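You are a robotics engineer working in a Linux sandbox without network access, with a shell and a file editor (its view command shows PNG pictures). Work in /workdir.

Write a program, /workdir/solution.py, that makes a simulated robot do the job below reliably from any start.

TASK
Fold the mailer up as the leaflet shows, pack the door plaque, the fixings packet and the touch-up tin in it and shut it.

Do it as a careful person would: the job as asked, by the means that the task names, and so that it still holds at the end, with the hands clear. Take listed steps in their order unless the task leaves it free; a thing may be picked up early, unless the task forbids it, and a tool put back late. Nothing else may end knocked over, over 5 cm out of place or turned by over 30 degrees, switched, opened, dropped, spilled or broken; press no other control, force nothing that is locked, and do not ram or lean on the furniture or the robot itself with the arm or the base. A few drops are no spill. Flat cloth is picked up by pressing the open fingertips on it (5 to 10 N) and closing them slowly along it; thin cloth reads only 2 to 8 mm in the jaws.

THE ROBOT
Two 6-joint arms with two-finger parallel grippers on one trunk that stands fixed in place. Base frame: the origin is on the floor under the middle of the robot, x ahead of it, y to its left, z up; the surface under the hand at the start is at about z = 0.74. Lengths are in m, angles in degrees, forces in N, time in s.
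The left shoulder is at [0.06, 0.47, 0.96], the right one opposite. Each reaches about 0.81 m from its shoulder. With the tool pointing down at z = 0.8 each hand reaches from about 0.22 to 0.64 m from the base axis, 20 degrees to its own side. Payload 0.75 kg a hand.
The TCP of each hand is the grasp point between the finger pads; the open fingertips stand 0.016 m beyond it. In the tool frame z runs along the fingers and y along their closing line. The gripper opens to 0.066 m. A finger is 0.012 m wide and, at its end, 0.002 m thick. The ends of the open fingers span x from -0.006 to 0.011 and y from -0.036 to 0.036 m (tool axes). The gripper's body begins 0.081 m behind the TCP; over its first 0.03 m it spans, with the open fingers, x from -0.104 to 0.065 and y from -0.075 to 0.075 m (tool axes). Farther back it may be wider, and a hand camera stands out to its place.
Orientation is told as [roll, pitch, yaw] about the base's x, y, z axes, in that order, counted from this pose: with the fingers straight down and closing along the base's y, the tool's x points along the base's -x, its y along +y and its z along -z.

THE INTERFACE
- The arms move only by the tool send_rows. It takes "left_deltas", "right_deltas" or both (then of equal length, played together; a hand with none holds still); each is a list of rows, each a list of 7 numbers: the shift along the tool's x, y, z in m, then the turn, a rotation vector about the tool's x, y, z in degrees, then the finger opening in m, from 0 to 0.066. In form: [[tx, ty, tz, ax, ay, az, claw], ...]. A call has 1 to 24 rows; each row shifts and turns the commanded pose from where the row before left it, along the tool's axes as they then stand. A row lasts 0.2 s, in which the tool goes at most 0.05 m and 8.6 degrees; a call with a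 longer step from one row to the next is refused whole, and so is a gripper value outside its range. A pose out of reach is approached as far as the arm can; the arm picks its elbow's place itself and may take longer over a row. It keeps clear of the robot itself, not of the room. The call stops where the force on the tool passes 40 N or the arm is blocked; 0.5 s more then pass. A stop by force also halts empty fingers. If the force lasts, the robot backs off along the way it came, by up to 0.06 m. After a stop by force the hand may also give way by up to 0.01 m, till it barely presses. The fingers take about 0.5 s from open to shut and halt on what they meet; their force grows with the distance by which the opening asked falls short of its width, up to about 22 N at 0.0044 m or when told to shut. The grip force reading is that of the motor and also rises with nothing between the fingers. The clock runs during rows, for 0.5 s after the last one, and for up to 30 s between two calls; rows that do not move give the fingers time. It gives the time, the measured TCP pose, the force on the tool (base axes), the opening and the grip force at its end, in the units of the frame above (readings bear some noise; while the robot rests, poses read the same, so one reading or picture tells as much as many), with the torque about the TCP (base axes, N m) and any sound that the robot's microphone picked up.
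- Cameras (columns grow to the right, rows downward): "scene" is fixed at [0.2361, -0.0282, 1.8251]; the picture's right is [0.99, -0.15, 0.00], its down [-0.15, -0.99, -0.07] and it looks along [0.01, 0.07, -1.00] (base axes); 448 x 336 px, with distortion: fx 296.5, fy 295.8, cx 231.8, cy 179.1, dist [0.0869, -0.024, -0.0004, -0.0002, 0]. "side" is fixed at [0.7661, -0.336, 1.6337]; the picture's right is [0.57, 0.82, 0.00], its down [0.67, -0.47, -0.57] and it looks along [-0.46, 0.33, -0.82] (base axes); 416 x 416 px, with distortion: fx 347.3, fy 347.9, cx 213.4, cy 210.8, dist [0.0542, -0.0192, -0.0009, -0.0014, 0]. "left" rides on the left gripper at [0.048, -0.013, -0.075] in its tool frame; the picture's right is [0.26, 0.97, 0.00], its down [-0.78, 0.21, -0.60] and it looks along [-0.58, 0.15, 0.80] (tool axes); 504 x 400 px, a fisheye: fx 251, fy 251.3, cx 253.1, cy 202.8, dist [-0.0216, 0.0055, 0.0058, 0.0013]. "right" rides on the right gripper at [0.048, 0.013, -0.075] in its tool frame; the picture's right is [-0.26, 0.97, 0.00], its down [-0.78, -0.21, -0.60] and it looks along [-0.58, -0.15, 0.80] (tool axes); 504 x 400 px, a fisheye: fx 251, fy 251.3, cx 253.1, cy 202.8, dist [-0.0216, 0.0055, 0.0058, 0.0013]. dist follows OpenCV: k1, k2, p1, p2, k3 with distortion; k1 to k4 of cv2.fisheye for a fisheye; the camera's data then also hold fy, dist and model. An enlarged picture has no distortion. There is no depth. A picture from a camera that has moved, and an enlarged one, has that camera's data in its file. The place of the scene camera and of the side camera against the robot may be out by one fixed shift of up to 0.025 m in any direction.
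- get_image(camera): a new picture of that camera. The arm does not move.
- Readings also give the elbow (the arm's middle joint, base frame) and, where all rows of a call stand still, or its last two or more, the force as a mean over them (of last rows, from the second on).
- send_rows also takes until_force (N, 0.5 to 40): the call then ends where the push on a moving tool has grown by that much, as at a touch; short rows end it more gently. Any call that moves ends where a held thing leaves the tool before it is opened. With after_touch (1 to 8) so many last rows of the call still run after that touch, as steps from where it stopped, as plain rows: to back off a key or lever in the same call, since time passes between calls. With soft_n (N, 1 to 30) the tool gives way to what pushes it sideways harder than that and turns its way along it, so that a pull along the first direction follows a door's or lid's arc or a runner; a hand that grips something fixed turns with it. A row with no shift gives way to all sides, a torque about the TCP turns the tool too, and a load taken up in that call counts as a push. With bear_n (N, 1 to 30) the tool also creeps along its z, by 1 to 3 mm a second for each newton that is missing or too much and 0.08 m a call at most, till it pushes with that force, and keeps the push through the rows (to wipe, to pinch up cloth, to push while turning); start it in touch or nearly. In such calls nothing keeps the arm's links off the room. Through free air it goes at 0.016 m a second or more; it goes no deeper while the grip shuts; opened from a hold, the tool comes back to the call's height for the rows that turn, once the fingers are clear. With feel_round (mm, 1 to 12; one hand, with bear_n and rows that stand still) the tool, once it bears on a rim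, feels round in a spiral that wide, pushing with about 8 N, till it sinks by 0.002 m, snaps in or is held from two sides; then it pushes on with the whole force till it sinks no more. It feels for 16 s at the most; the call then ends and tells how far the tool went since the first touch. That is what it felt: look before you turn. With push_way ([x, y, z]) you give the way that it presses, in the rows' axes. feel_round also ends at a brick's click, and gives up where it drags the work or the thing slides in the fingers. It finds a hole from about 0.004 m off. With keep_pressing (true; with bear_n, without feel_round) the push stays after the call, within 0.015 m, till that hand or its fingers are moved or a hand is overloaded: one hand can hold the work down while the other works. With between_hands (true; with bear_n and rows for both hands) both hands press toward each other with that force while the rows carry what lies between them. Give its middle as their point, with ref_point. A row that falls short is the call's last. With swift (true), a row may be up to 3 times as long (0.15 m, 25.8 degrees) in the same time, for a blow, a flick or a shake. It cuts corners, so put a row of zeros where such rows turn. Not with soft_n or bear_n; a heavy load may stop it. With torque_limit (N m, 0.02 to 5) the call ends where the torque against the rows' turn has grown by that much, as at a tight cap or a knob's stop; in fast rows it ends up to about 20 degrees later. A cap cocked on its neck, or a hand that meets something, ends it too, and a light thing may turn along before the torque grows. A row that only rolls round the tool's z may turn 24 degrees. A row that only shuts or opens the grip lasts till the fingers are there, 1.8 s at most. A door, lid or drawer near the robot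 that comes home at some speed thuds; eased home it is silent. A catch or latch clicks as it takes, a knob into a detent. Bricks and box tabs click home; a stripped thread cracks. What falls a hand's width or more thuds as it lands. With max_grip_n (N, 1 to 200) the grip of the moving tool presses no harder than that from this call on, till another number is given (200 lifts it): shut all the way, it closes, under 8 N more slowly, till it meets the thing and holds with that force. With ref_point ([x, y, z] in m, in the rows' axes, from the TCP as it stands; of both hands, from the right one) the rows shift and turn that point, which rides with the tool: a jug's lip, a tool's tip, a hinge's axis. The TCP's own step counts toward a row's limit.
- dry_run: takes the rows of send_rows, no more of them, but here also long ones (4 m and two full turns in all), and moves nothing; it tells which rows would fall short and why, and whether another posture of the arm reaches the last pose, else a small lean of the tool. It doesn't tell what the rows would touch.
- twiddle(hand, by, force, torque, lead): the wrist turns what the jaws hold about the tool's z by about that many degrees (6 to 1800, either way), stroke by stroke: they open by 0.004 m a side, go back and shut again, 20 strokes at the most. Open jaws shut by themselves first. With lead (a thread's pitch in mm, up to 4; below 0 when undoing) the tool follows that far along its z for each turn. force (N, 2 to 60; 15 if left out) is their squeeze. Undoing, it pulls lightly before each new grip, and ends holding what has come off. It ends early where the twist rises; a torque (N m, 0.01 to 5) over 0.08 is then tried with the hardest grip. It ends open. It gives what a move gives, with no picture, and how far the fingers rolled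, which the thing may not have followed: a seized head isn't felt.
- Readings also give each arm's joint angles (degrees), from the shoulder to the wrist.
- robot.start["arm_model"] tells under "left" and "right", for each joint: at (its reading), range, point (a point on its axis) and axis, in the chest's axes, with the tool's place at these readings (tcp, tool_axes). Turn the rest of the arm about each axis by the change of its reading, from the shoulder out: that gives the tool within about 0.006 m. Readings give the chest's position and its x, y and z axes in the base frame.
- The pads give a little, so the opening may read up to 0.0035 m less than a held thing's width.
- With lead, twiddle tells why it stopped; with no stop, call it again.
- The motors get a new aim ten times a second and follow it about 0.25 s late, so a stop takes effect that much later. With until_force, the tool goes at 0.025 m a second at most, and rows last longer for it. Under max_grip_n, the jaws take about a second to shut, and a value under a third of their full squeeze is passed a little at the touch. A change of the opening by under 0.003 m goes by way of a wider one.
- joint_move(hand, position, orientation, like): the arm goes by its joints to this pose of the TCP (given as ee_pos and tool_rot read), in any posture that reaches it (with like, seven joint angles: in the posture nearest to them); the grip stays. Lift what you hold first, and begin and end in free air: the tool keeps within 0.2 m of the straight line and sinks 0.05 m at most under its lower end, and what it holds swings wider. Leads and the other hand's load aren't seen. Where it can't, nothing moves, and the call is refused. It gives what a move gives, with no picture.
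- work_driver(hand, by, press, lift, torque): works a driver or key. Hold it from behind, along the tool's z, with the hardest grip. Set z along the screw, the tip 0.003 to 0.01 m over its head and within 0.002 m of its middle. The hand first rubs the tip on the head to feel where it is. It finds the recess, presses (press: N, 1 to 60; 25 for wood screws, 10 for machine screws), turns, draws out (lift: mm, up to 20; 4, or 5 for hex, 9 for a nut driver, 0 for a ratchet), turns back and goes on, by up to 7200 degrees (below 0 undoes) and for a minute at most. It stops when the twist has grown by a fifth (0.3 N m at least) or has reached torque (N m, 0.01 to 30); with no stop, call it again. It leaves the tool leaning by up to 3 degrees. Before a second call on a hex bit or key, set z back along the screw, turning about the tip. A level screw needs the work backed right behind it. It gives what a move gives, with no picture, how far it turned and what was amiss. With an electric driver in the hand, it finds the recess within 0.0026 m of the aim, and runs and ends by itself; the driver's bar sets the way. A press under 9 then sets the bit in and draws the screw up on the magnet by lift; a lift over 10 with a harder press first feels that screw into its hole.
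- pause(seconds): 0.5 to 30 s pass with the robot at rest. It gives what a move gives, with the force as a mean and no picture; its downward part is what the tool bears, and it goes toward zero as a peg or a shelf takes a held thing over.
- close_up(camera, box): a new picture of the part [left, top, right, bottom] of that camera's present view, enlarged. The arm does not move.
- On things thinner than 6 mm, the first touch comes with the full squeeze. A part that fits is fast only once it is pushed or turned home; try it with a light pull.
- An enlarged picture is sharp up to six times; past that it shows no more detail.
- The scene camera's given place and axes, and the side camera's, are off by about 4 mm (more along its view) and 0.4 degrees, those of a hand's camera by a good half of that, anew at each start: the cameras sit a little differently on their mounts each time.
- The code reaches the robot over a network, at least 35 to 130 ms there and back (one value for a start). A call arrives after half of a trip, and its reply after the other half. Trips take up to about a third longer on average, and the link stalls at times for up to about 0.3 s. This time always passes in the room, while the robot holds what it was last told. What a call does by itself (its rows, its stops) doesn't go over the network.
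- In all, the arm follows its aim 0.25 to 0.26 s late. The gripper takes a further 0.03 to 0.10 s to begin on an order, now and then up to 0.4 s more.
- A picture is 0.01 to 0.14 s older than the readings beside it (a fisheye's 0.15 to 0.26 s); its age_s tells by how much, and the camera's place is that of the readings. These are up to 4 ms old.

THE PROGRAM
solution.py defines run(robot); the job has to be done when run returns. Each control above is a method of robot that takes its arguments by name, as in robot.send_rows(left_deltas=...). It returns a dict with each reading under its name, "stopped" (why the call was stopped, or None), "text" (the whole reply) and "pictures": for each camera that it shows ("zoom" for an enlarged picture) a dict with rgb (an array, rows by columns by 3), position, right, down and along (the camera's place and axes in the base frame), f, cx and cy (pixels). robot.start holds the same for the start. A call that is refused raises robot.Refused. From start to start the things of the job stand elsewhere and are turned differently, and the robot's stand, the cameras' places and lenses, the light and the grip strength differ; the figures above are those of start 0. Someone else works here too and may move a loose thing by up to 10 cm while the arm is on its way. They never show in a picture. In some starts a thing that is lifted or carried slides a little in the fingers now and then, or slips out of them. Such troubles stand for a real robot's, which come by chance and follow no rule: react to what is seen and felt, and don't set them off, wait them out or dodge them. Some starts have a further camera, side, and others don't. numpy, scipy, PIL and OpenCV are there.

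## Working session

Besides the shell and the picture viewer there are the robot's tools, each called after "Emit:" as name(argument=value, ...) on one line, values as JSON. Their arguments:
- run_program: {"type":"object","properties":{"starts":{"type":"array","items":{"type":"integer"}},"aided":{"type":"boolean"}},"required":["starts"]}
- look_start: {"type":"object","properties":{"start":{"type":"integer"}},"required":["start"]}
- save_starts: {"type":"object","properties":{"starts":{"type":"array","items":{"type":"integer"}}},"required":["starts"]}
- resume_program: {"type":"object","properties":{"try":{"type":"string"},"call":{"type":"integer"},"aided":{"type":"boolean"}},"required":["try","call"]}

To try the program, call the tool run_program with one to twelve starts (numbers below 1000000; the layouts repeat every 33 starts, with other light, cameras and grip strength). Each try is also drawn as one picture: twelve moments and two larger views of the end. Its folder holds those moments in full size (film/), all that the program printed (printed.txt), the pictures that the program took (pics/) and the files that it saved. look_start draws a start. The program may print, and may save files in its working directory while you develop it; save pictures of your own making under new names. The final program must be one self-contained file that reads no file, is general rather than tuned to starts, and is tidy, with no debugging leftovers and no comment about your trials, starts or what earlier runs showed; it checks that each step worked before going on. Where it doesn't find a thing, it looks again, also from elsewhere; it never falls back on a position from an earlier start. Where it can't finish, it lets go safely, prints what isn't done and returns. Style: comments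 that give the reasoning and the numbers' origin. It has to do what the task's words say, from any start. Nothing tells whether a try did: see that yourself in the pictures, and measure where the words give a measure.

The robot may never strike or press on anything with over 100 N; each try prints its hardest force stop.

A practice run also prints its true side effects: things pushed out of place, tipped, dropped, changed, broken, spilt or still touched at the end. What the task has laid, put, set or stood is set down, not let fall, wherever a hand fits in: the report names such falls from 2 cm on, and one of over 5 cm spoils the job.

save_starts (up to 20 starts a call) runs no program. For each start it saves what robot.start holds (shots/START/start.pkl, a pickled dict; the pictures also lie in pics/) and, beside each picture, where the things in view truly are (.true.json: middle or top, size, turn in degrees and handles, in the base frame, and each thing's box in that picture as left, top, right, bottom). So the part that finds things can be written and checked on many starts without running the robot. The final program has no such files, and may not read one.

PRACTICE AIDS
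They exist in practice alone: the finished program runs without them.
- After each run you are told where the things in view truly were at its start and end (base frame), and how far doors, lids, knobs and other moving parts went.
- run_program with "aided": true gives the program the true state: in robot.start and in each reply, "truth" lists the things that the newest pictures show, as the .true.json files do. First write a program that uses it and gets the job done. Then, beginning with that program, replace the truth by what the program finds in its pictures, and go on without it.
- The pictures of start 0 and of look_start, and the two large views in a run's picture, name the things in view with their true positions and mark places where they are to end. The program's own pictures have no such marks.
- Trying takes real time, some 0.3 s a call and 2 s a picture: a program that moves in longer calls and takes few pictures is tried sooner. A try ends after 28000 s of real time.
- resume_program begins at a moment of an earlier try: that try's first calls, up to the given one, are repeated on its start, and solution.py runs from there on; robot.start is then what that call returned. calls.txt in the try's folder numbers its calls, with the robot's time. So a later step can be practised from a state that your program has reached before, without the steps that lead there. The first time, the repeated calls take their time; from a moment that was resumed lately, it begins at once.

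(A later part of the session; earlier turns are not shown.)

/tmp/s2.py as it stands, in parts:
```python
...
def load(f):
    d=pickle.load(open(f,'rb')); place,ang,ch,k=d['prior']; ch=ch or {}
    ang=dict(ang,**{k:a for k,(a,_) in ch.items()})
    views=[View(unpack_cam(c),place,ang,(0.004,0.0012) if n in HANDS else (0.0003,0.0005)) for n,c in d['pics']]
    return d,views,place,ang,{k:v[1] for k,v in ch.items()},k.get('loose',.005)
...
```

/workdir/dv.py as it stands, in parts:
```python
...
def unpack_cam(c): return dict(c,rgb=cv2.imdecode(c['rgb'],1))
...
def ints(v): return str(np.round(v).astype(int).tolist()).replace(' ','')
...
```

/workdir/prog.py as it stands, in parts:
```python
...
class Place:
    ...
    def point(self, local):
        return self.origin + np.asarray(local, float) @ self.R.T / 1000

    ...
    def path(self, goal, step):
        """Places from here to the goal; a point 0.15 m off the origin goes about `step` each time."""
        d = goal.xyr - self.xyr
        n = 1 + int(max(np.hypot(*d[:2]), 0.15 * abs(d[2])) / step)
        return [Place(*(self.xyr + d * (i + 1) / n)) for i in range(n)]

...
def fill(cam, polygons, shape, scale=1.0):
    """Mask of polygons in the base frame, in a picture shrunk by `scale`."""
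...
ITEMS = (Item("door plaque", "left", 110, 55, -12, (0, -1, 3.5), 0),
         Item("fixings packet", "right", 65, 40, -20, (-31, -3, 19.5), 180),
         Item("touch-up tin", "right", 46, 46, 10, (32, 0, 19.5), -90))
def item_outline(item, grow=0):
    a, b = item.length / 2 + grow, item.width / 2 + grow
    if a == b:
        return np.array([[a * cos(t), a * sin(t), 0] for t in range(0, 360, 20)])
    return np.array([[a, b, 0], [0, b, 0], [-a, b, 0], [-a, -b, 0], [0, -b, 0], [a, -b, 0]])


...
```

```bash
cd /workdir; sed -n 331,620p src/p5_job.py
```

```text
            start = self.place
            end = Place(*(goal.xyr + (goal.xyr - start.xyr) * [0.07, 0.07, 0.2]))       # the blank trails a little
            Y = {h: np.clip(40 * (start.origin[0] < 0.34) - 110 * s * np.tan((start.yaw + end.yaw + np.pi) / 2), -38, 40)
                 for h, s in SIDE.items()}
            self.move({h: [drag_tip(h, Y[h], 70), drag_tip(h, Y[h], 25)] for h in HANDS}, free=True)
            self.look_widely()
            if not self.place.near(start, 0.008, 4):
                continue
            self.move({h: [drag_tip(h, Y[h], 12), drag_tip(h, Y[h], 3), drag_tip(h, Y[h], 3, 5.5)] for h in HANDS}, step=0.005)
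            self.body.move({h: [p.world(drag_tip(h, Y[h], 3, 5.5)) for p in start.path(end, 0.006)] + [None] for h in HANDS})
            self.place = goal
            self.move({h: [drag_tip(h, Y[h], z) for z in (3, 12, 60)] for h in HANDS}, at=end, step=0.015)
            self.look_widely()
        raise Trouble("the blank does not slide to its spot")

    def pry_wing(self):
        """No finger fits under flat card. Lift the light right wing by friction on its edge, till its crease keeps a gap."""
        self.move({"left": [lid_tip(60), lid_tip(30)], "right": [wing_end(0, 9, z=60), wing_end(0, 9, z=30)]}, free=True)
        self.look()
        self.move({"left": [lid_tip(14)], "right": [wing_end(0, 9, z=12)]}, free=True)
        self.body.settle(*HANDS)
        self.move({"left": [lid_tip(6), lid_tip(6, 14), None]}, step=0.003)
        for _ in range(5):
            self.move({"right": [wing_end(0, 9, z=4), wing_end(0, 8, z=0), wing_end(0, 8, up=-3, z=0), None]}, step=0.004)
            self.move({"right": [wing_end(0, -2, 9, -3, z=0), None]}, step=0.004)
            self.move({"right": [wing_end(a, -2, 9, a / 14) for a in (0, 7, 14, 21, 27)]})
            self.move({"right": [wing_end(a, -2, a / 4, a / 28) for a in (21, 15)] + [wing_end(12, 12)]})
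            if self.bent_to({"right wing": (9, 5)}) > 6:
                return
        raise Trouble("the wing does not come off the table")

    def lift_back(self):
        """Slip a finger under the wing and lift the lid and the back wall, far enough for the hand to fork the wall."""
        def under(a, most=0):
            return wing_edge(a, -7, 38, depth=-3, up=moment(0.4, a, most) / 145)

        self.move({"left": [lid_tip(6), lid_tip(30), floor_tip(30), floor_tip(12)],
                   "right": [wing_end(12, 14, z=35), wing_edge(0, 14, 25, z=30), wing_edge(0, 12, 35, z=20), wing_edge(0, 12, 35, z=10)]}, free=True)
        self.body.settle(*HANDS)
        self.move({"left": [floor_tip(6), floor_tip(6, 14), None]}, step=0.003)
        self.move({"right": [wing_edge(0, 9, 35, z=1), wing_edge(0, 9, 35, -3, z=1), None, wing_edge(0, -8, 35, -2, z=1), None]}, step=0.006)
        self.move({"right": [under(a) for a in range(4, 71, 4)] + [None] * 10})
        self.move({"right": [under(a, 70) for a in range(66, 33, -4)] + [wing_edge(33, 25, 38, depth=-8), wing_edge(36, 50, 34)]})
        self.expect({"back": (23, 7), "lid": (10, 5), "right wing": (10, 5)}, 16, 45)

    def pinch_back(self):
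        rest = self.angle["back"]
        self.travel({"right": [way((190, 140, 130), leaning(20, 30)[0], -EX, 36), back_fork(rest, 165, 95, 30)]})
        self.move({"right": [back_fork(rest, 125, 80, -6), back_fork(rest, 112, 76, -9)]}, free=True)
        self.body.settle("right")
        self.move({"right": [back_fork(rest, 76, 57, -9), None]}, step=0.008)
        self.move({"right": [back_fork(a, load=1) for a in np.linspace(rest, 62, 11)[1:]]
                   + [back_fork(62, grip=g, load=1) for g in (30, 24, 18, 12, 6)]
                   + [shut(back_fork(62, grip=3, load=1)), None, None, back_pinch(58)]})
        self.expect({"back": (58, 5)}, 48, 72)

    # ---- the front wall

    def carry_forward(self):
        """With the lid up the mailer fits farther out, where a hand has room in front of it."""
        self.move({"left": [floor_tip(6), floor_tip(50), way((-30, 0, 90), *leaning(29, 186, 35))]})
        self.move({"right": self.towards(self.WALL_SPOT, shifted(back_pinch(58), 0, 0, 3), 0.012) + [back_pinch(61, 3), None]})
        self.look({"back": (61, 4)}, loose=0.008)

    def crease_front(self):
        """Pin the front wall and tip the floor up against it, so that the wall then stands off the table."""
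        def tipped(pitch):
            return back_pinch(np.interp(pitch, [0, 25, 60], [61, 66, 96]), pitch=pitch)

        self.move({"left": [front_tip(60), front_tip(30), front_tip(14)]}, free=True)
        self.move({"left": [front_tip(7), front_tip(7, 14), None]}, step=0.003)
        self.move({"right": [pushing(tipped(a), np.array([0, -sin(a), cos(a)]) * moment(WALL, a) / 130) for a in range(4, 61, 4)] + [None] * 8})
        self.move({"left": [front_tip(7), front_tip(30), way((-70, -100, 100), *leaning(29, 186, 35))],
                   "right": [back_pinch(90, pitch=54)]}, step=0.015)
        self.move({"right": [tipped(a) for a in range(50, -1, -5)] + [back_pinch(62, 4), back_pinch(62, 8), None]})
        self.expect({"front": (30, 8), "back": (62, 4)}, 18, 50)

    def raise_front(self):
        """Bend the front wall to 151 degrees so that it rests upright, and raise the back wall meanwhile."""
        def raised(a):
            return pushing(back_pinch(a), 0.6 * back_fork(a, load=1).push - 10 * EZ)

        rest = self.angle["front"]
        behind = front_finger(rest)
        self.move({"left": [shifted(behind, 0, -10, 60), shifted(behind, 0, -10, 0)]}, free=True)
        self.move({"left": [front_finger(a) for a in np.linspace(rest, 151, 21)] + [None] * 2})
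        self.body.pause(4)
        self.move({"left": [front_finger(a, 153) for a in (146, 138, 130)]})
        self.move({"right": [raised(a) for a in np.linspace(68, 92, 6)] + [back_pinch(92, 14)] + [None] * 5})
        free = front_finger(88, 153, gap=8)
        self.move({"left": [front_finger(a, 153) for a in np.linspace(122, 92, 5)] + [free, shifted(free, -20, 0, 50)]})
        self.expect({"front": (86, 6), "back": (89, 4), "left front ear": (-12, 8), "right front ear": (-12, 8)}, 76, 100)

    # ---- ears and side walls

    def fold_ear(self, hand, wall, via=None):
        """Bend an ear to 156 degrees, so that it rests square to its wall."""
        name, most = f"{hand} {wall} ear", 156
        for _ in range(4):
            flap, start = ear_flap(hand, wall, self.angle[wall]), min(self.angle.get(name, 0), 0)
            behind = 39 * sin(start) - 16
            if via is not None:
                self.travel({hand: via + [flap.at(100, 50, -10, 40)]})
            self.move({hand: [flap.at(95, 40, -10, 40), flap.at(70, 15, behind - 2, 40), flap.at(40, flap.climb(start), behind, 40)]}, free=True)
            self.body.settle(hand)
            self.move({hand: [flap.bent(a) for a in (*np.linspace(start - 5, 40, 10), *range(50, 151, 10), most)] + [None] * 2})
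            self.body.pause(2)
            self.move({hand: [flap.bent(a, 0) for a in (150, 135, 120, 105, 90)] + [flap.at(35, 15, 39, 50), flap.at(80, 45, 20, 50)]})
            if self.bent_to({name: (88, 8)}) > 82:
                return
            via, most = None, most + 3 * (self.angle[name] > 72)
        raise Trouble(f"the {name} does not stay folded in")

    def hook_side(self, hand, lift, lower, Y):
        """The other hand lifts the mailer, a finger goes under the side wall, and the mailer is set down again."""
        def finger(X, z, lean=46):
            return side_finger(hand, X, z, lean, 0, Y)

        other = HANDS[hand == "left"]
        self.move({other: lift, hand: [finger(230, 110, 40), finger(245, 50, 44), finger(243, 8), None]}, free=True)
        self.move({hand: [finger(220, 5), None]}, step=0.008)
        self.move({other: lower, hand: [finger(218, 7), side_push(hand, 14, 8, 46, 0, Y), None, None]})
        self.expect({f"{hand} outer": (11, 5), f"{hand} top": (6, 3), f"{hand} inner": (6, 3)}, 5, 30)

    def roll_side(self, hand, Y):
        """Raise the outer wall and roll the inner wall over the ears, all in one sweep of one finger."""
        rise = zip((22, 30, 38, 46, 54, 62, 69, 75, 81, 86, 90), (10, 14, 18, 24, 30, 38, 46, 55, 65, 76, 90),
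                   (46, 46, 46, 46, 46, 46, 45, 42, 38, 32, 28), (0, 0, 0, 0, 10, 25, 40, 50, 52, 52, 50),
                   (*np.linspace(Y, -27, 8), -25, -24, -22), (0, 0, 0, 0, 0, 1, 3, 6, 9, 13, 15))
        over = [side_roll(hand, *a) for a in ((105, 35, 22), (120, 37, 16), (135, 39, 10))]
        down = [side_roll(hand, *a) for a in ((147, 39, 6), (158, 38, 3), (168, 36, 0))]
        self.move({hand: [side_push(hand, *a) for a in rise] + over + [None]})
        self.move({hand: down + [side_pinch(hand, 14, z=34, Y=-15, forward=19), None]})
        self.look({f"{hand} outer": (90, 3), f"{hand} top": (72, 8), f"{hand} inner": (108, 8)})

    def click_side(self, hand):
        """Pinch the rolled wall and rock it under 20 N till its tabs click into the floor's slots."""
        def pinch(grip, down=0, **options):
            return side_pinch(hand, grip, down, **{"Y": 2, "forward": 24, **options})

        clicks = self.body.clicks
        self.move({hand: [pinch(22, z=32, Y=-10), pinch(22), pinch(14), pinch(0), None, None, pinch(0, 10)]})
        self.look()
        for _ in range(6):
            if self.body.clicks > clicks:
                break
            self.move({hand: [pinch(0, 20, lean=7), pinch(0, 20, lean=-7), None]})
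        if self.body.clicks == clicks:
            raise Trouble(f"the {hand} wall's tabs do not click")
        self.move({hand: [pinch(0, 4), pinch(20), None]})
        self.look({f"{hand} top": (79, 3), f"{hand} inner": (101, 3)})

    def left_side(self):
        self.fold_ear("left", "front", via=[way((-120, -70, 140), *leaning(25, 190, 50), 40)])
        self.fold_ear("left", "back")
        self.hook_side("left", [back_pinch(88, 3), back_pinch(76, pitch=7), back_pinch(70, pitch=24), None],
                       [back_pinch(76, pitch=8), back_pinch(86, 3), back_pinch(92, 16), None], 20)
        self.roll_side("left", 20)

    def hand_over(self):
        """The finished left wall becomes the handle, and the right hand lets the back wall go."""
        self.click_side("left")
        self.move({"left": [side_pinch("left", 16), side_pinch("left", 0), None, None, side_pinch("left", 0, 12)]})
        self.move({"right": [back_pinch(90, 2), back_fork(88, depth=-8, grip=16), back_fork(86, depth=-14, grip=30),
                             back_fork(86, 160, 112, -14, 30)]})
        self.look({"back": (UPRIGHT, 3), "front": (UPRIGHT, 3)})
        self.slide(self.RIGHT_SPOT)

    def slide(self, spot):
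        """The left hand slides the mailer by its wall."""
        held = self.held_at("left")
        self.move({"left": [pushing(held, -EZ)]})
        self.move({"left": self.towards(spot, pushing(held, (0, 0, 0)), 0.008) + [pushing(held, -12 * EZ), None]})
        self.look(loose=0.008)

    def right_side(self):
        self.fold_ear("right", "back", via=[])
        self.fold_ear("right", "front", via=[way((200, 0, 150), *leaning(30, 10, 90), 40)])
        held = self.held_at("left")

        def tipped(degrees, down):
            return pushing(swung(held, -EY, degrees, -95 * EX), -down * EZ)

        self.hook_side("right", [tipped(0, 4), tipped(8, 2), tipped(14, 2), None], [tipped(7, 2), tipped(0, 4), tipped(0, 10), None], -28)
        self.roll_side("right", -28)
        self.click_side("right")
        self.move({"right": [side_pinch("right", 30, z=100, Y=-30, forward=24)]})

    # ---- the lid's flaps

    def crease_tuck(self):
        """Twist the tuck to about 100 degrees, and pull the lid back meanwhile to make room for packing.

        It must rest at about 45 degrees: only its spring against the front wall holds the lid shut.
        """
        self.slide(self.LID_SPOT)
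        lid = self.angle["lid"]
        self.travel({"right": [tuck_fork(lid, 0, 50, off=90)]})
        self.move({"right": [tuck_fork(lid, 0, 50), tuck_fork(lid, 0, 18), tuck_fork(lid, 0, lead=25), None]}, free=True)
        self.move({"right": [tuck_fork(lid + (-48 - lid) * t, 105 * t, lead=42, load=4 * t) for t in np.linspace(0.1, 1, 10)] + [None] * 12})
        self.move({"right": [tuck_fork(-35, 85, lead=36, load=2), tuck_fork(-22, 65, lead=20), tuck_fork(-22, 60, 30, 10),
                             tuck_fork(-22, 60, 50), tuck_fork(-22, 60, 50, off=80)]})
        self.expect({"tuck": (44, 6), "lid": (-20, 6)}, 30, 65)

    def fold_wing(self, hand):
        """Bend a wing to 166 degrees, so that it rests square to the lid and passes inside the wall."""
        def flap(ahead):        # the lid gives way to the push
            return wing_flap(hand, self.angle["lid"] + ahead)

        s = SIDE[hand]
        self.travel({hand: [way((200 * s, 20, 150), *leaning(55, 90 - 85 * s), 40), flap(0).at(100, 10, -18, 40)]})
        self.move({hand: [flap(0).at(45, 0, -18, 40)]}, free=True)
        self.move({hand: [flap(np.interp(a, [0, 40, 100], [2, 8, 3])).bent(a, 0.5)
                          for a in (*np.linspace(10, 120, 13), 130, 140, 150, 166)] + [None] * 10})
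        self.move({hand: [flap(3).bent(a, 0) for a in (150, 135, 120, 105, 90)] + [flap(3).at(35, 10, 42, 50), flap(3).at(90, 15, 25, 50)]})
        self.expect({f"{hand} wing": (93, 6), "lid": (self.angle["lid"] + 1, 4)}, 80, 115)

    def right_wing(self):
        self.fold_wing("right")
        self.slide(self.PACK_SPOT)
        held = pushing(self.held_at("left"), (0, 0, 0))
        opened = held._replace(grip=0.025)
        self.move({"left": [held, opened, None, shifted(opened, 0, -35, 70), shifted(opened, -100, -35, 90)]})

    def left_wing(self):
        self.travel({"right": [way((190, -30, 150), *leaning(25, -10, 45)), shifted(inside_tip(100), 40, -45, 0)]})
        self.follow_mailer()
        self.move({"right": [shifted(inside_tip(90), 0, -30, 0), inside_tip(40), inside_tip(16)]}, free=True)
        self.move({"right": [inside_tip(6), inside_tip(6, 15), None]}, step=0.003)
        self.look()
        self.fold_wing("left")
        self.move({"right": [inside_tip(8), inside_tip(40), shifted(inside_tip(95), 0, -30, 0), shifted(inside_tip(110), 170, -45, 0)]})
        self.look()

    # ---- shutting

    def bring_lid_forward(self):
        """Sweep the lid forward by the root of its tuck, whose slope turns the push downward."""
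        lid = self.angle["lid"]
        first = over_lid(lid - 2, 115)
        self.travel({"left": [way((-170, 20, 250), *leaning(44, 185), 66), shifted(first, -35, 0, 70)]})
        self.move({"left": [first]}, free=True)
        self.move({"left": [over_lid(a, 111) for a in np.linspace(lid + 2, 60, 18)] + [None] * 8})
        self.move({"left": [over_lid(a, radius) for a, radius in ((46, 114), (34, 122), (24, 135), (24, 175))]})
        self.angle["lid"] = 23
        self.look_widely(0.05, 12)
        self.look({"lid": (23, 7), "tuck": (49, 4)}, sought="lid")

    def shut_lid(self):
        """Curl the tuck under one fingertip till it slips in behind the front wall, then press the lid down."""
        lid, tuck = self.angle["lid"], self.angle["tuck"]
        self.travel({"left": [on_tuck(lid, tuck, 4, 20, 44, 0, gap=20)]})
        self.move({"left": [on_tuck(lid, tuck, 4, 20, 44, 0, gap=5)], "right": [backstop(22)]}, free=True)
        self.body.settle(*HANDS)
        # From about 45 degrees on the push turns backward, so the other hand then backs the mailer.
        self.move({"left": [on_tuck(lid, tuck + 3, 4, 20, 44, 0.5), on_tuck((lid + 35) / 2, tuck + 10, 4, 30, 41),
                            on_tuck(35, 60, 8, 50, 36), on_tuck(45, 68, 14, 66, 32), None],
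                   "right": [None, backstop(12), backstop(3), backstop(0)]})
        extra = np.zeros(3)
        for pair in (((49, 76, 18), (52, 84, 22)), ((55, 91, 25), (58, 97, 28)), ((62, 99, 30), (65, 99, 31)), ((68, 99, 32), (71, 98, 33))):
            self.move({"left": [on_tuck(*a, 66, 30, 0.8, extra=extra) for a in pair] + [None]})
            extra = extra - 400 * self.body.error("left") @ self.place.R       # 0.4 N for each mm that the hand is off
        force = self.held_at("left").push

        def hand(tip, pitch, push):
            return closing_hand((24, *tip), pitch, 66, 30, push)

        # The hand pitches back, so that its far finger takes the lid over as the near one leaves the tuck.
        self.move({"left": [hand((-51, 69), 26, force), hand((-51, 70), 20, 0.7 * force - 3 * EZ), hand((-53, 73), 13, (0, 1, -7)), None]})
        self.move({"left": [hand((-56, 76), 5, -9 * EZ), hand((-60, 79), -3, -11 * EZ), hand((-64, 82), -12, -14 * EZ), None, None],
                   "right": [backstop(2), backstop(10)]})
        self.body.pause(3)
        self.move({"left": [hand((-64, z), -12, (0, 0, 0)) for z in (84, 100, 160)],
                   "right": [backstop(22, 60), way((160, 100, 110), *leaning(55, 24))]})
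        self.stand_back()
        self.expect({"lid": (96, 8), "tuck": (82, 5)}, 88, 110)


STEPS = (("survey", "finding the blank"), ("clear_table", "making room"), ("drag_blank", "placing the blank"),
         ("pry_wing", "raising the back wall"), ("lift_back", "raising the back wall"),
         ("pinch_back", "raising the back wall"), ("carry_forward", "raising the front wall"),
         ("crease_front", "raising the front wall"), ("raise_front", "raising the front wall"),
         ("left_side", "folding the left side"), ("hand_over", "folding the left side"), ("right_side", "folding the right side"),
         ("crease_tuck", "folding the lid's flaps"), ("right_wing", "folding the lid's flaps"),
         ("left_wing", "folding the lid's flaps"), ("pack_items", "packing"), ("bring_lid_forward", "shutting the lid"), ("shut_lid", "shutting the lid"))
```

```bash
cd /workdir; ls runs | tail -15; for s in 9 22 30; do echo "--- $s"; cat runs/105_start$s/log.txt | cut -c1-220 | tail -32; done
```

```text
103_start3
103_start8
103_start9
104_start3
105_start14
105_start22
105_start27
105_start3
105_start30
105_start31
105_start8
105_start9
106_start3
107_start3
108_start3
--- 9
#1 survey:1184 3s moved[-31,-17,30] err[ -5.  -11.7  -0.1]  sh0.67
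#2 calibrate:1212 20s moved[5,12,0] err[ -4.9 -11.9  -0.1]  sh0.60
misfit [1.3 2.3 0.8 2.  2.7 1.9 3.  2.4 1.4 1.6 3.1 3. ] gauge [ 1.5 -2.1 -0.3] scene [ 0.3 -0.4 -0.1  3.  -4.5 10.6]
  left [-0.6  0.3 -0.5  1.7 -1.8 -1.7] [-6.9 -3.3  0.3]
  right [ 0.2  0.2 -0.2 -2.1  1.3 -4.4] [ 0.7  3.6 -1.4]
== survey 23
#3 plaque scene [448,284,126] 0.88 [3.1 0.8 0.3]
#4 packet scene [287,-204,88] 0.56 [ 1.8  0.9 -2. ]
#5 up tin scene [420,-276,-2] 0.75 [0.2 2.6 0. ]
#6 plaque left [445,284,126] 0.85 [-0.4  0.3  0.3]
#7 packet right [285,-202,90] 0.48 [-0.2  2.4  0.3]
#8 up tin right [419,-278,0] 0.76 [-0.8  0.6  0. ]
== clear_table 60
#9 drag_blank:1401 85s moved[0,0,0] err[ 0.1 -0.   0. ]  sh0.96
#10 drag_blank:1408 96s moved[3,7,-4] err[-0.4 -0.3  0. ]  sh0.94
#11 drag_blank:1401 98s moved[0,0,0] err[-0.3 -0.2  0.1]  sh0.95
#12 drag_blank:1408 104s moved[-2,3,-1] err[-0.3  0.   0.1]  sh0.96
== drag_blank 73
#13 pry_wing:1414 107s moved[0,0,0] err[0.  0.  0.1]  sh0.91
#14 pry_wing:1423 120s moved[0,2,0] err[-0.1  0.1  0.1] Rw=14(+0) sh0.90
== pry_wing 89
#15 lift_back:1439 144s moved[-1,-2,0] err[-0.2  0.3  0. ] back=1(-1) lid=-1(+1) Rw=13(-1) sh0.93
FAILED Trouble('the back crease stands at -0 degrees, not 16 to 45')
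  File "/workdir/prog.py", line 1439, in lift_back
    self.expect({"back": (23, 7), "lid": (10, 5), "right wing": (10, 5)}, 16, 45)
    ~~~~~~~~~~~^^^^^^^^^^^^^^^^^^^^^^^^^^^^^^^^^^^^^^^^^^^^^^^^^^^^^^^^^^^^^^^^^^
  File "/workdir/prog.py", line 1177, in expect
    raise Trouble(f"the {next(iter(changed))} crease stands at {angle:.0f} degrees, not {low} to {high}")

wall 234 {'send_rows': 149, 'close_up': 14, 'get_image': 57}
--- 22
#1 survey:1184 3s moved[-137,60,2] err[ 1.3 -2.8  0.2]  sh0.91
#2 calibrate:1212 20s moved[-1,3,0] err[ 1.  -2.8  0.1]  sh0.85
misfit [1.7 1.2 3.2 2.2 3.1 2.  3.7 1.6 0.8 1.1] gauge [ 2.7 -1.6 -0.1] scene [ 0.1 -0.2 -0.2  2.5 -1.6  7. ]
  left [ 0.2 -0.  -0.7 -1.3 -1.3 -0.2] [-5.9 -4.3 -3.3]
  right [ 1.3 -0.3 -0.1 -3.9  0.8 -0.3] [ 3.5  4.4 -4.2]
== survey 23
#3 plaque scene [466,415,144] 0.84 [ 2.  -0.8  0.1]
#4 packet scene [321,-133,158] 0.47 [ 1.   5.1 -4.6]
#5 up tin scene [600,-44,5] 0.71 [ 0.4 -0.2  0. ]
#6 packet right None 0.00 
#7 packet left None 0.00 
#8 plaque left [465,416,143] 0.85 [ 0.5  0.7 -0.5]
#9 packet right [178,-219,89] 0.33 [-199.5  -74.9  -67.1]
FAILED Trouble('the fixings packet is out of reach')
  File "/workdir/prog.py", line 1349, in clear_table
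    moved = [self.set_aside(item) for item in ITEMS if self.in_the_way(item)]
             ~~~~~~~~~~~~~~^^^^^^
  File "/workdir/prog.py", line 1335, in set_aside
    raise Trouble(f"the {item.name} is out of reach")

wall 110 {'send_rows': 43, 'close_up': 6, 'get_image': 50}
--- 30
  right [ 0.7 -0.2  0.6 -1.4 -0.5  0.5] [-0.7  1.1  1. ]
== survey 23
#3 plaque scene [374,423,149] 0.69 [ 1.  -0.3 -1.9]
#4 packet scene [563,-165,24] 0.68 [ 0.1  2.8 -1.3]
#5 up tin scene [454,-353,0] 0.46 [-3.8  5.8  0. ]
#6 up tin right None 0.00 
#7 up tin left [460,-353,-2] 0.50 [2.2 5.8 0. ]
#8 plaque left [372,423,151] 0.75 [-1.5  0.2 -0.1]
#9 plaque left [424,435,154] 0.74 [ 1.  -0.  -0.6]
#10 plaque left [422,436,154] 0.75 [-1.5  0.5 -0.6]
#11 packet right None 0.00 
#12 packet scene [563,-165,24] 0.65 [ 0.1  2.8 -1.3]
#13 packet right None 0.00 
#14 packet scene [563,-165,24] 0.66 [ 0.1  2.8 -1.3]
#15 packet right None 0.00 
#16 packet scene [563,-165,24] 0.63 [ 0.1  2.8 -1.3]
#17 packet right None 0.00 
#18 packet scene [563,-165,24] 0.65 [ 0.1  2.8 -1.3]
#19 packet right None 0.00 
#20 packet scene [563,-165,24] 0.66 [ 0.1  2.8 -1.3]
#21 packet right None 0.00 
#22 packet scene [563,-165,24] 0.68 [ 0.1  2.8 -1.3]
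FAILED Trouble('the fixings packet could not be picked up')
  File "/workdir/prog.py", line 1349, in clear_table
    moved = [self.set_aside(item) for item in ITEMS if self.in_the_way(item)]
             ~~~~~~~~~~~~~~^^^^^^
  File "/workdir/prog.py", line 1333, in set_aside
    stance = self.pick(item, [(lean, cant) for lean in (0, -12, 12, -22, 22, -32) for cant in (0, -8, 8)])
  File "/workdir/prog.py", line 1306, in pick
    raise Trouble(f"the {item.name} could not be picked up")

wall 195 {'send_rows': 92, 'close_up': 7, 'get_image': 78}
```

```bash
cd /workdir; cat runs/105_start31/log.txt | cut -c1-220 | tail -32; cat tools/looks.py; cat tools/items.py
```

```text
#6 packet right [408,-235,19] 0.80 [3.1 0.6 3. ]
#7 plaque left [435,396,31] 0.73 [-2.5 -0.5  0.3]
#8 packet right [405,-234,17] 0.43 [0.1 2.1 1. ]
== clear_table 51
#9 drag_blank:1401 73s moved[0,0,0] err[-0.5  0.1 -0.1]  sh0.98
#10 drag_blank:1408 79s moved[-2,3,0] err[-0.5  0.1  0. ]  sh0.97
== drag_blank 57
#11 pry_wing:1414 82s moved[0,0,0] err[0.  0.6 0. ]  sh0.91
#12 pry_wing:1423 95s moved[0,0,0] err[-0.2  0.6 -0. ] Rw=14(+1) sh0.90
== pry_wing 73
#13 lift_back:1439 119s moved[1,0,0] err[ 0.   0.7 -0.1] back=24(-0) Rw=14(+0) lid=0(+1) sh0.99
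== lift_back 86
#14 pinch_back:1450 138s moved[0,-1,0] err[ 0.2  1.  -0.1] Rw=4(+10) back=56(+1) sh0.85
== pinch_back 97
#15 carry_forward:1458 146s moved[4,-9,1] err[ 0.7  0.1 -0.1] Rw=4(+10) back=53(+1) sh0.94
== carry_forward 102
#16 crease_front:1471 163s moved[-1,-3,-1] err[0.6 0.2 0. ] Rw=4(+9) back=53(+1) front=30(-1) sh0.95
== crease_front 110
#17 raise_front:1487 183s moved[2,4,-1] err[ 0.1  0.1 -0.2] Rw=0(+13) front=88(-0) back=89(+0) Rfe=-20(+4) Lfe=-20(+8) sh0.61
== raise_front 119
#18 fold_ear:1504 204s moved[0,-2,1] err[ 0.3 -0.4 -0.1] Rw=1(+12) Lfe=-14(+17) sh0.56
#19 fold_ear:1504 220s moved[1,0,1] err[ 0.1 -0.5 -0.1] Rw=1(+12) Lfe=-14(+14) sh0.53
#20 fold_ear:1504 236s moved[1,0,0] err[ 0.3 -0.6 -0. ] Rw=1(+12) Lfe=-14(+13) sh0.53
#21 fold_ear:1504 253s moved[1,-1,1] err[ 0.2 -0.5 -0.1] Rw=2(+11) Lfe=-12(+15) sh0.53
FAILED Trouble('the left front ear does not stay folded in')
  File "/workdir/prog.py", line 1549, in left_side
    self.fold_ear("left", "front", via=[way((-120, -70, 140), *leaning(25, 190, 50), 40)])
    ~~~~~~~~~~~~~^^^^^^^^^^^^^^^^^^^^^^^^^^^^^^^^^^^^^^^^^^^^^^^^^^^^^^^^^^^^^^^^^^^^^^^^^
  File "/workdir/prog.py", line 1507, in fold_ear
    raise Trouble(f"the {name} does not stay folded in")

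wall 454 {'send_rows': 306, 'close_up': 21, 'get_image': 84, 'pause': 22}
import sys,glob,pickle; sys.path.insert(0,'/workdir')
from dv import *
def draw(c,place,angles,col=(0,255,0),im=None):
    im=c['rgb'].copy() if im is None else im; pl=folded(angles); n,l,o=visible_edges(place.local(c['position']),pl)
    for u in project(c,place.point(on_panels(n,l,pl))): cv2.circle(im,tuple(np.round(np.clip(u,-9,999)).astype(int).tolist()),1,col,-1)
    return im
def show(fs,out,sc=.8,model=True):
    rows=[]
    for f in fs:
        d=pickle.load(open(f,'rb')); ims=[]
        for n,c in d['pics']:
            c=unpack_cam(c); im=draw(c,d['place'],d['angles']) if model else c['rgb'].copy()
            cv2.putText(im,f[5:-4],(3,14),0,.5,(255,0,0)); ims.append(cv2.resize(im,(int(504*sc),int(400*sc)),interpolation=cv2.INTER_AREA))
        while len(ims)<3: ims.append(0*ims[0])
        rows.append(np.hstack(ims[:3]))
    cv2.imwrite(out,np.vstack(rows)[...,::-1])
if __name__=='__main__': show(sys.argv[3:],'view/a.png',float(sys.argv[1]),int(sys.argv[2]))
import sys,glob,pickle; sys.path.insert(0,'/workdir')
from dv import *
def show(fs,out,cols=4,sc=.7):
    ims=[]
    for f in fs:
        d=pickle.load(open(f,'rb')); n,c=d['pics'][-1]; c=unpack_cam(c); im=c['rgb'].copy(); it=Item(*d['item'])
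        if d['truth']: cv2.polylines(im,[np.round(project(c,d['truth'].point(item_outline(it)+[0,0,16]))).astype(np.int32)],True,(0,255,0),1)
        cv2.putText(im,f[5:-4],(3,14),0,.5,(255,255,0)); ims.append(cv2.resize(im,(int(504*sc),int(400*sc)),interpolation=cv2.INTER_AREA))
    while len(ims)%cols: ims.append(0*ims[0])
    cv2.imwrite(out,np.vstack([np.hstack(ims[i:i+cols]) for i in range(0,len(ims),cols)])[...,::-1])
if __name__=='__main__': show(sys.argv[2:],sys.argv[1])
```

```bash
cd /workdir; python3 tools/items.py view/a.png runs/105_start22/item00[4679].pkl runs/105_start30/item0{04,05,06,07,11,13,21,22}.pkl; python3 tools/looks.py 0.9 1 runs/105_start31/look01[78].pkl runs/105_start9/look01[45].pkl; mv view/a.png view/b.png;  python3 tools/items.py view/a.png runs/105_start22/item00[4679].pkl runs/105_start30/item0{04,05,06,07,11,13,21,22}.pkl
```

```text
(no output)
```

View /workdir/view/a.png

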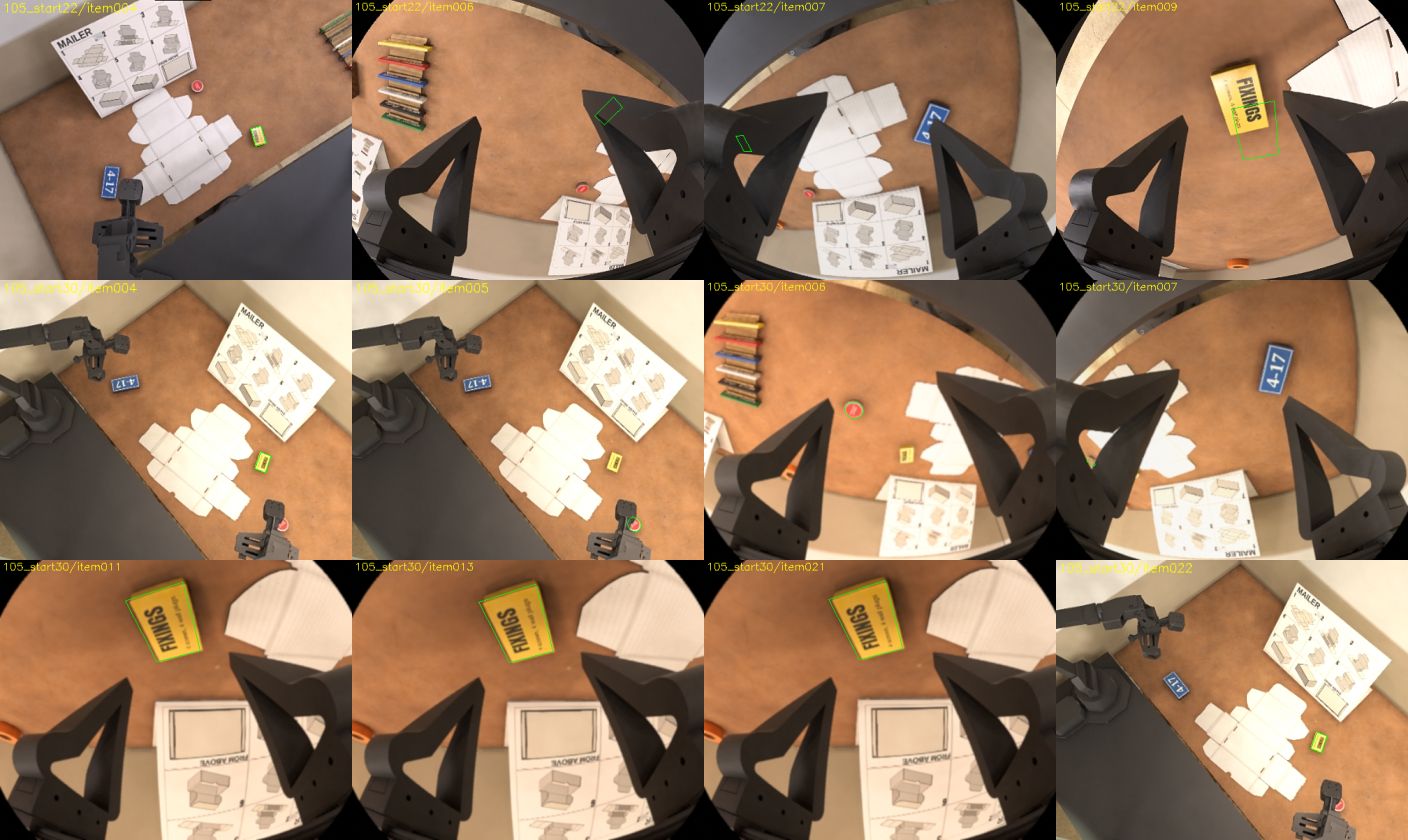

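View /workdir/view/b.png

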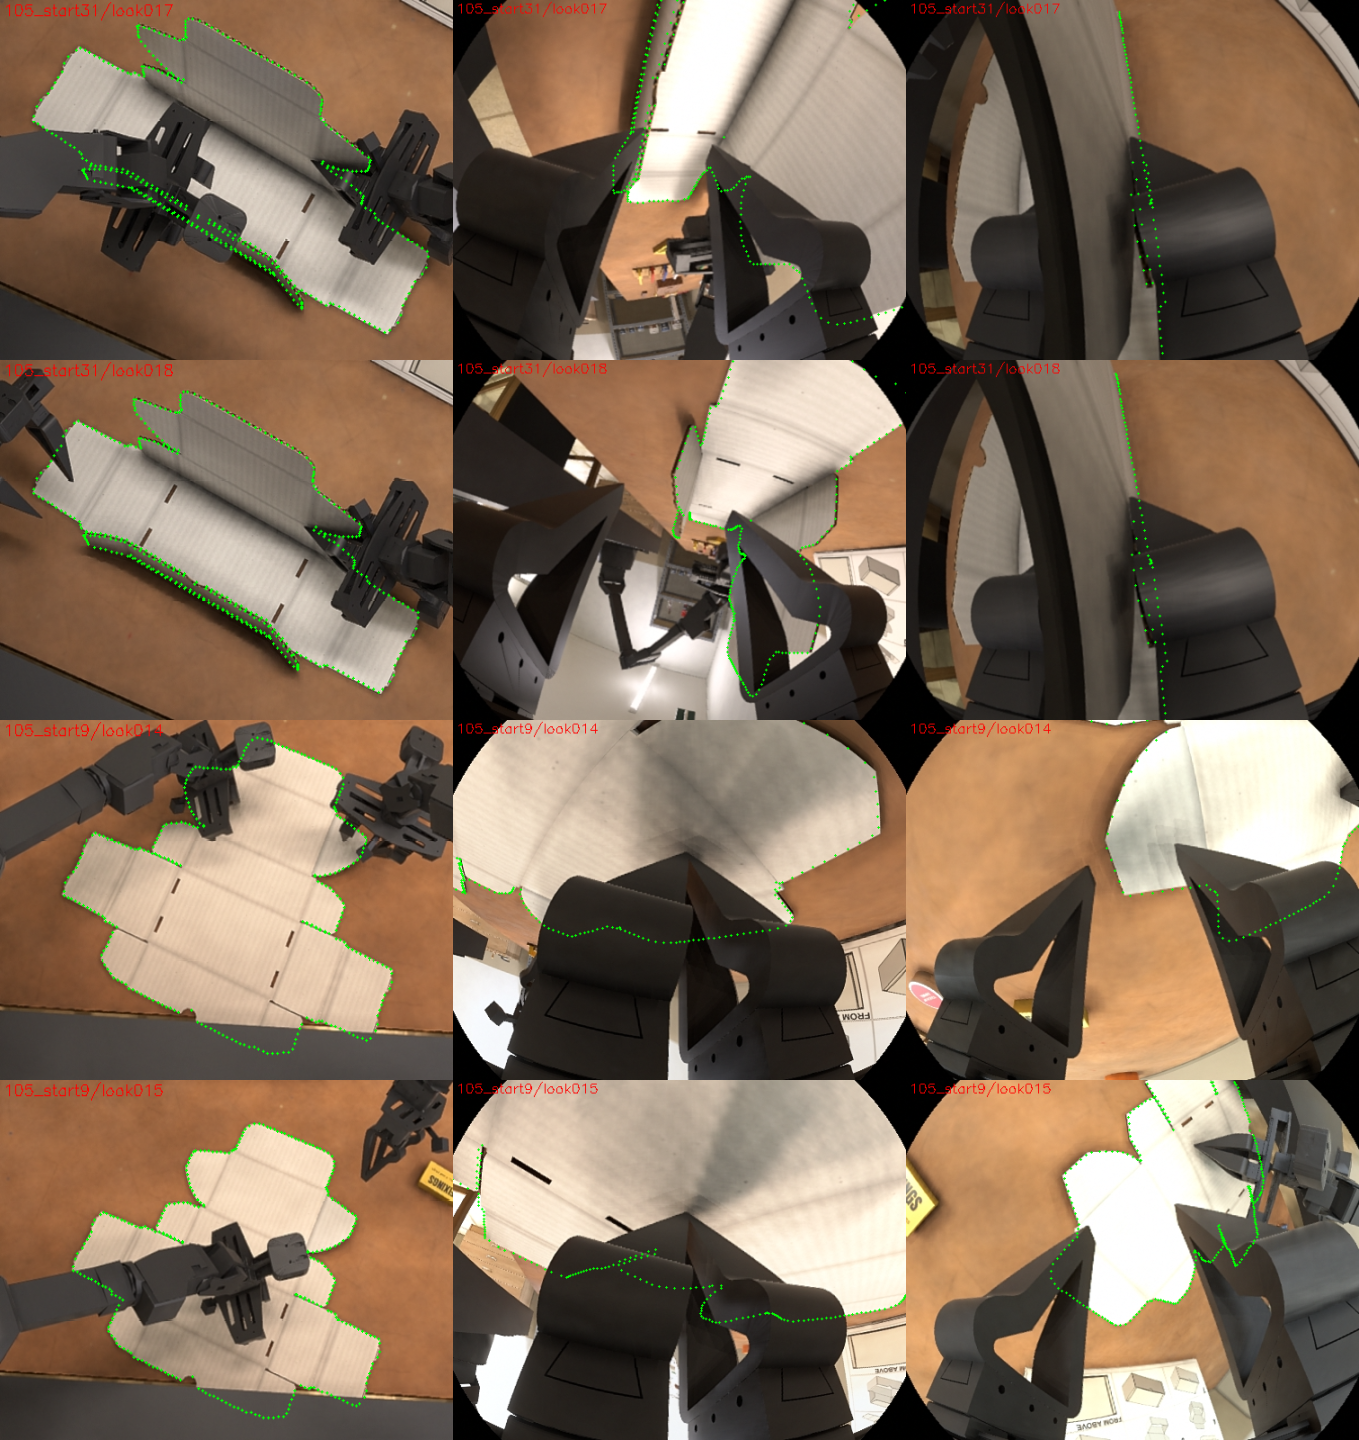

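```bash
cd /workdir; cat /tmp/i1.py; ls runs/*/item*.pkl | wc -l; ls runs/*/item*.pkl | cut -d/ -f2 | sort | uniq -c | tr '\n' ' '; ls shots/3 shots/3/pics; cat shots/3/pics/*right.true.json | head -c 900
```

```text
import sys; sys.path.insert(0,'/workdir')
from dv import *
for run in sorted(glob.glob('/workdir/runs/10[13]_*')):
    W={}
    for f in sorted(glob.glob(run+'/look*.pkl')):
        d=pickle.load(open(f,'rb'))
        for n,c in d['pics']:
            W.setdefault(n,[]).append(View(unpack_cam(c),d['place'],d['angles'],(0,0)).white)
    if not W: continue
    print(run[-12:],{n:(ints(w[0]),ints(np.median(w,0))) for n,w in W.items()})
    seen=set()
    for f in sorted(glob.glob(run+'/item*.pkl')):
        d=pickle.load(open(f,'rb')); n,c=d['pics'][-1]; it=Item(*d['item']); it=[i for i in ITEMS if i.name==it.name][0]
        if n=='scene' or n not in W: continue
        key=(it.name,n,ints(c['position']*100))
        if key in seen: continue
        seen.add(key)
        c=unpack_cam(c); v=View(c,d['place'],d['angles'],(0,0),W[n][0]); a=d['args'] or ((0.44,0),(0.28,.56))
        r=find_item(v,it,*a,[d['place'].point(p) for p in outlines(folded(d['angles']))]); e=''
        if r and d['truth']: e=(r[0].xyr-d['truth'].xyr)*[1000,1000,57.3]; e[2]=(e[2]+90)%180-90 if it.length>46 else 0
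        print('  ',f[-7:-4],it.name[-6:],n,len(d['args']),r and round(r[1],2),e,'median',ints(np.median(c['rgb'].reshape(-1,3),0)))
160
      5 098_start27       5 101_start27       8 101_start3       7 103_start14      28 103_start22       5 103_start27       7 103_start3      19 103_start8      10 105_start14       7 105_start22       8 105_start27      10 105_start3      20 105_start30       6 105_start31       9 105_start8       6 105_start9 shots/3:
pics
start.pkl

shots/3/pics:
000_left.json
000_left.png
000_left.true.json
000_right.json
000_right.png
000_right.true.json
000_scene.json
000_scene.png
000_scene.true.json
000_side.json
000_side.png
000_side.true.json
{"time_s": 0.0, "things": [{"name": "mailer", "centre": [0.31, -0.024, 0.741], "size": [0.186, 0.108, 0.003], "yaw": -67.0, "tilt": 0, "foot_top_z": [0.74, 0.743], "box": [285, -70, 467, 107]}, {"name": "door plaque", "centre": [0.455, 0.358, 0.748], "size": [0.11, 0.055, 0.016], "yaw": -46.0, "tilt": 0, "foot_top_z": [0.74, 0.756], "box": [512, 96, 532, 137]}, {"name": "mailer inside", "top": [0.313, -0.023, 0.743], "size": [0.142, 0.081], "yaw": -67.0}, {"name": "fixings packet", "centre": [0.566, -0.276, 0.748], "size": [0.065, 0.04, 0.016], "yaw": -33.0, "tilt": 0, "foot_top_z": [0.74, 0.756], "box": [223, 185, 258, 225]}, {"name": "touch-up tin", "centre": [0.415, -0.314, 0.748], "size": [0.046, 0.046, 0.016], "yaw": -36.0, "tilt": 0, "foot_top_z": [0.74, 0.756], "box": [167, 112, 203, 146]}, {"name": "mailer right inner wall", "centre": [0.387, -0.206, 0.741], "handles": [[0.396, -
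```

```bash
cd /workdir; cat > /tmp/i2.py <<'E'
import sys; sys.path.insert(0,'/workdir')
from dv import *
import json
D=[]
for f in sorted(glob.glob('/workdir/runs/*/item*.pkl')):
    d=pickle.load(open(f,'rb')); n,c=d['pics'][-1]; it=[i for i in ITEMS if i.name==d['item'][0]][0]
    if not d['truth']: continue
    c=unpack_cam(c); rgb=cv2.GaussianBlur(c['rgb'].astype(np.float32),(0,0),.7)+4
    m=fill(c,[d['truth'].point(item_outline(it,-4)+[0,0,16])],rgb.shape)>0
    r=(fill(c,[d['truth'].point(item_outline(it,40))],rgb.shape)>0)&~(fill(c,[d['truth'].point(item_outline(it,15))],rgb.shape)>0)
    if m.sum()<30 or it.name!='fixings packet': continue
    px=rgb[m]; px=px[px[:,0]>0.8*np.percentile(px[:,0],90)]
    t=rgb[r]; t=t[(t[:,0]>1.3*t[:,2])]
    if len(t)<20: continue
    a,b=np.median(px,0),np.median(t,0); w=(d.get('white') or {}).get(n)
    key=(f.split('/')[3],n,ints(a//8))
    if key in D: continue
    D.append(key)
    la,lb=np.log(a),np.log(b)
    print(f[14:-4],n,ints(a),ints(b),w is not None and ints(w),'rg %.2f %.2f gb %.2f %.2f'%(la[0]-la[1],lb[0]-lb[1],la[1]-la[2],lb[1]-lb[2]))
E
python3 /tmp/i2.py
```

```text
098_start27/item004 scene [249,238,145] [193,144,106] False rg 0.05 0.30 gb 0.49 0.31
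098_start27/item006 right [215,176,93] [143,101,72] False rg 0.20 0.35 gb 0.64 0.34
101_start27/item004 scene [249,237,145] [193,144,106] False rg 0.05 0.30 gb 0.49 0.31
101_start27/item006 right [215,176,93] [143,100,71] False rg 0.20 0.35 gb 0.63 0.34
101_start3/item004 scene [250,236,127] [208,151,104] False rg 0.06 0.32 gb 0.62 0.37
101_start3/item009 right [259,243,105] [202,149,104] False rg 0.06 0.30 gb 0.84 0.36
103_start14/item004 scene [249,238,129] [195,151,113] False rg 0.05 0.25 gb 0.61 0.29
103_start14/item008 right [221,193,92] [146,110,81] False rg 0.13 0.29 gb 0.74 0.31
103_start22/item004 scene [243,211,145] [162,117,91] False rg 0.14 0.33 gb 0.37 0.26
103_start22/item006 right [69,59,55] [188,134,96] False rg 0.14 0.34 gb 0.07 0.33
103_start22/item007 left [41,37,35] [182,139,102] False rg 0.08 0.27 gb 0.06 0.30
103_start22/item009 right [257,221,122] [162,113,81] False rg 0.15 0.36 gb 0.59 0.33
103_start22/item010 scene [241,208,142] [159,115,89] False rg 0.15 0.33 gb 0.38 0.25
103_start22/item011 right [73,64,59] [198,142,102] False rg 0.14 0.34 gb 0.07 0.33
103_start22/item014 right [251,238,197] [195,139,100] False rg 0.06 0.33 gb 0.19 0.33
103_start22/item015 right [239,204,111] [152,106,75] False rg 0.16 0.36 gb 0.61 0.34
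103_start22/item050 right [251,209,95] [186,132,94] False rg 0.19 0.34 gb 0.78 0.34
103_start27/item004 scene [249,237,145] [193,144,106] False rg 0.05 0.30 gb 0.49 0.31
103_start27/item006 right [215,176,93] [143,101,72] False rg 0.20 0.35 gb 0.64 0.34
103_start3/item004 scene [250,236,127] [208,151,104] False rg 0.06 0.32 gb 0.62 0.37
103_start3/item008 right [259,242,103] [201,148,103] False rg 0.07 0.31 gb 0.85 0.36
103_start8/item004 scene [250,218,107] [225,143,90] False rg 0.14 0.45 gb 0.71 0.46
103_start8/item006 right [256,248,139] [221,157,104] False rg 0.03 0.34 gb 0.58 0.42
103_start8/item039 right [242,195,68] [212,150,100] False rg 0.22 0.34 gb 1.06 0.41
103_start8/item041 right [254,208,75] [214,152,101] False rg 0.20 0.34 gb 1.01 0.41
103_start8/item045 right [257,216,77] [226,161,107] False rg 0.18 0.34 gb 1.04 0.40
103_start8/item047 right [249,200,73] [204,145,96] False rg 0.22 0.34 gb 1.00 0.41
103_start8/item049 right [251,203,72] [213,151,101] False rg 0.21 0.34 gb 1.04 0.41
105_start14/item004 scene [249,238,130] [195,151,113] False rg 0.05 0.25 gb 0.61 0.29
105_start14/item008 right [186,158,70] [121,90,66] [203,203,201] rg 0.17 0.30 gb 0.81 0.31
105_start14/item041 right [226,197,90] [165,126,93] [203,203,201] rg 0.14 0.27 gb 0.78 0.30
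105_start22/item004 scene [243,211,145] [162,117,91] False rg 0.14 0.33 gb 0.38 0.26
105_start22/item006 right [68,59,55] [186,133,95] [259,251,240] rg 0.14 0.34 gb 0.07 0.33
105_start22/item007 left [41,38,36] [150,113,90] [239,232,227] rg 0.08 0.28 gb 0.06 0.23
105_start22/item009 right [258,217,94] [184,130,92] [259,251,240] rg 0.17 0.35 gb 0.84 0.34
105_start27/item004 scene [249,237,145] [193,144,106] False rg 0.05 0.30 gb 0.49 0.31
105_start27/item006 right [216,176,93] [144,101,72] [255,243,233] rg 0.20 0.35 gb 0.64 0.34
105_start27/item039 right [254,224,104] [192,138,98] [255,243,233] rg 0.13 0.33 gb 0.77 0.35
105_start3/item004 scene [250,237,128] [209,152,104] False rg 0.05 0.32 gb 0.61 0.37
105_start3/item008 right [259,243,105] [206,152,105] [257,253,242] rg 0.06 0.30 gb 0.84 0.36
105_start3/item042 right [222,183,69] [167,122,83] [257,253,242] rg 0.19 0.31 gb 0.98 0.39
105_start30/item004 scene [252,239,126] [217,151,98] False rg 0.05 0.36 gb 0.64 0.44
105_start30/item011 right [221,161,58] [159,101,63] [259,259,258] rg 0.32 0.46 gb 1.01 0.47
105_start30/item013 right [218,158,58] [156,99,62] [259,259,258] rg 0.32 0.46 gb 1.01 0.47
105_start30/item015 right [224,163,59] [161,102,64] [259,259,258] rg 0.32 0.45 gb 1.01 0.46
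105_start30/item017 right [235,171,63] [169,108,68] [259,259,258] rg 0.32 0.45 gb 1.00 0.47
105_start31/item004 scene [242,216,138] [178,129,90] False rg 0.11 0.32 gb 0.45 0.36
105_start31/item006 right [219,197,97] [174,126,86] [228,218,205] rg 0.11 0.33 gb 0.71 0.38
105_start31/item008 right [178,141,51] [134,94,65] [228,218,205] rg 0.23 0.35 gb 1.02 0.37
105_start8/item004 scene [250,218,107] [225,143,90] False rg 0.14 0.45 gb 0.71 0.46
105_start8/item006 right [256,248,137] [222,158,104] [259,259,253] rg 0.03 0.34 gb 0.59 0.42
105_start8/item040 right [249,199,71] [211,150,101] [259,259,253] rg 0.22 0.34 gb 1.03 0.40
105_start9/item004 scene [257,247,212] [187,124,81] False rg 0.04 0.41 gb 0.15 0.43
105_start9/item007 right [259,245,132] [195,141,94] [249,253,236] rg 0.06 0.32 gb 0.61 0.41
```

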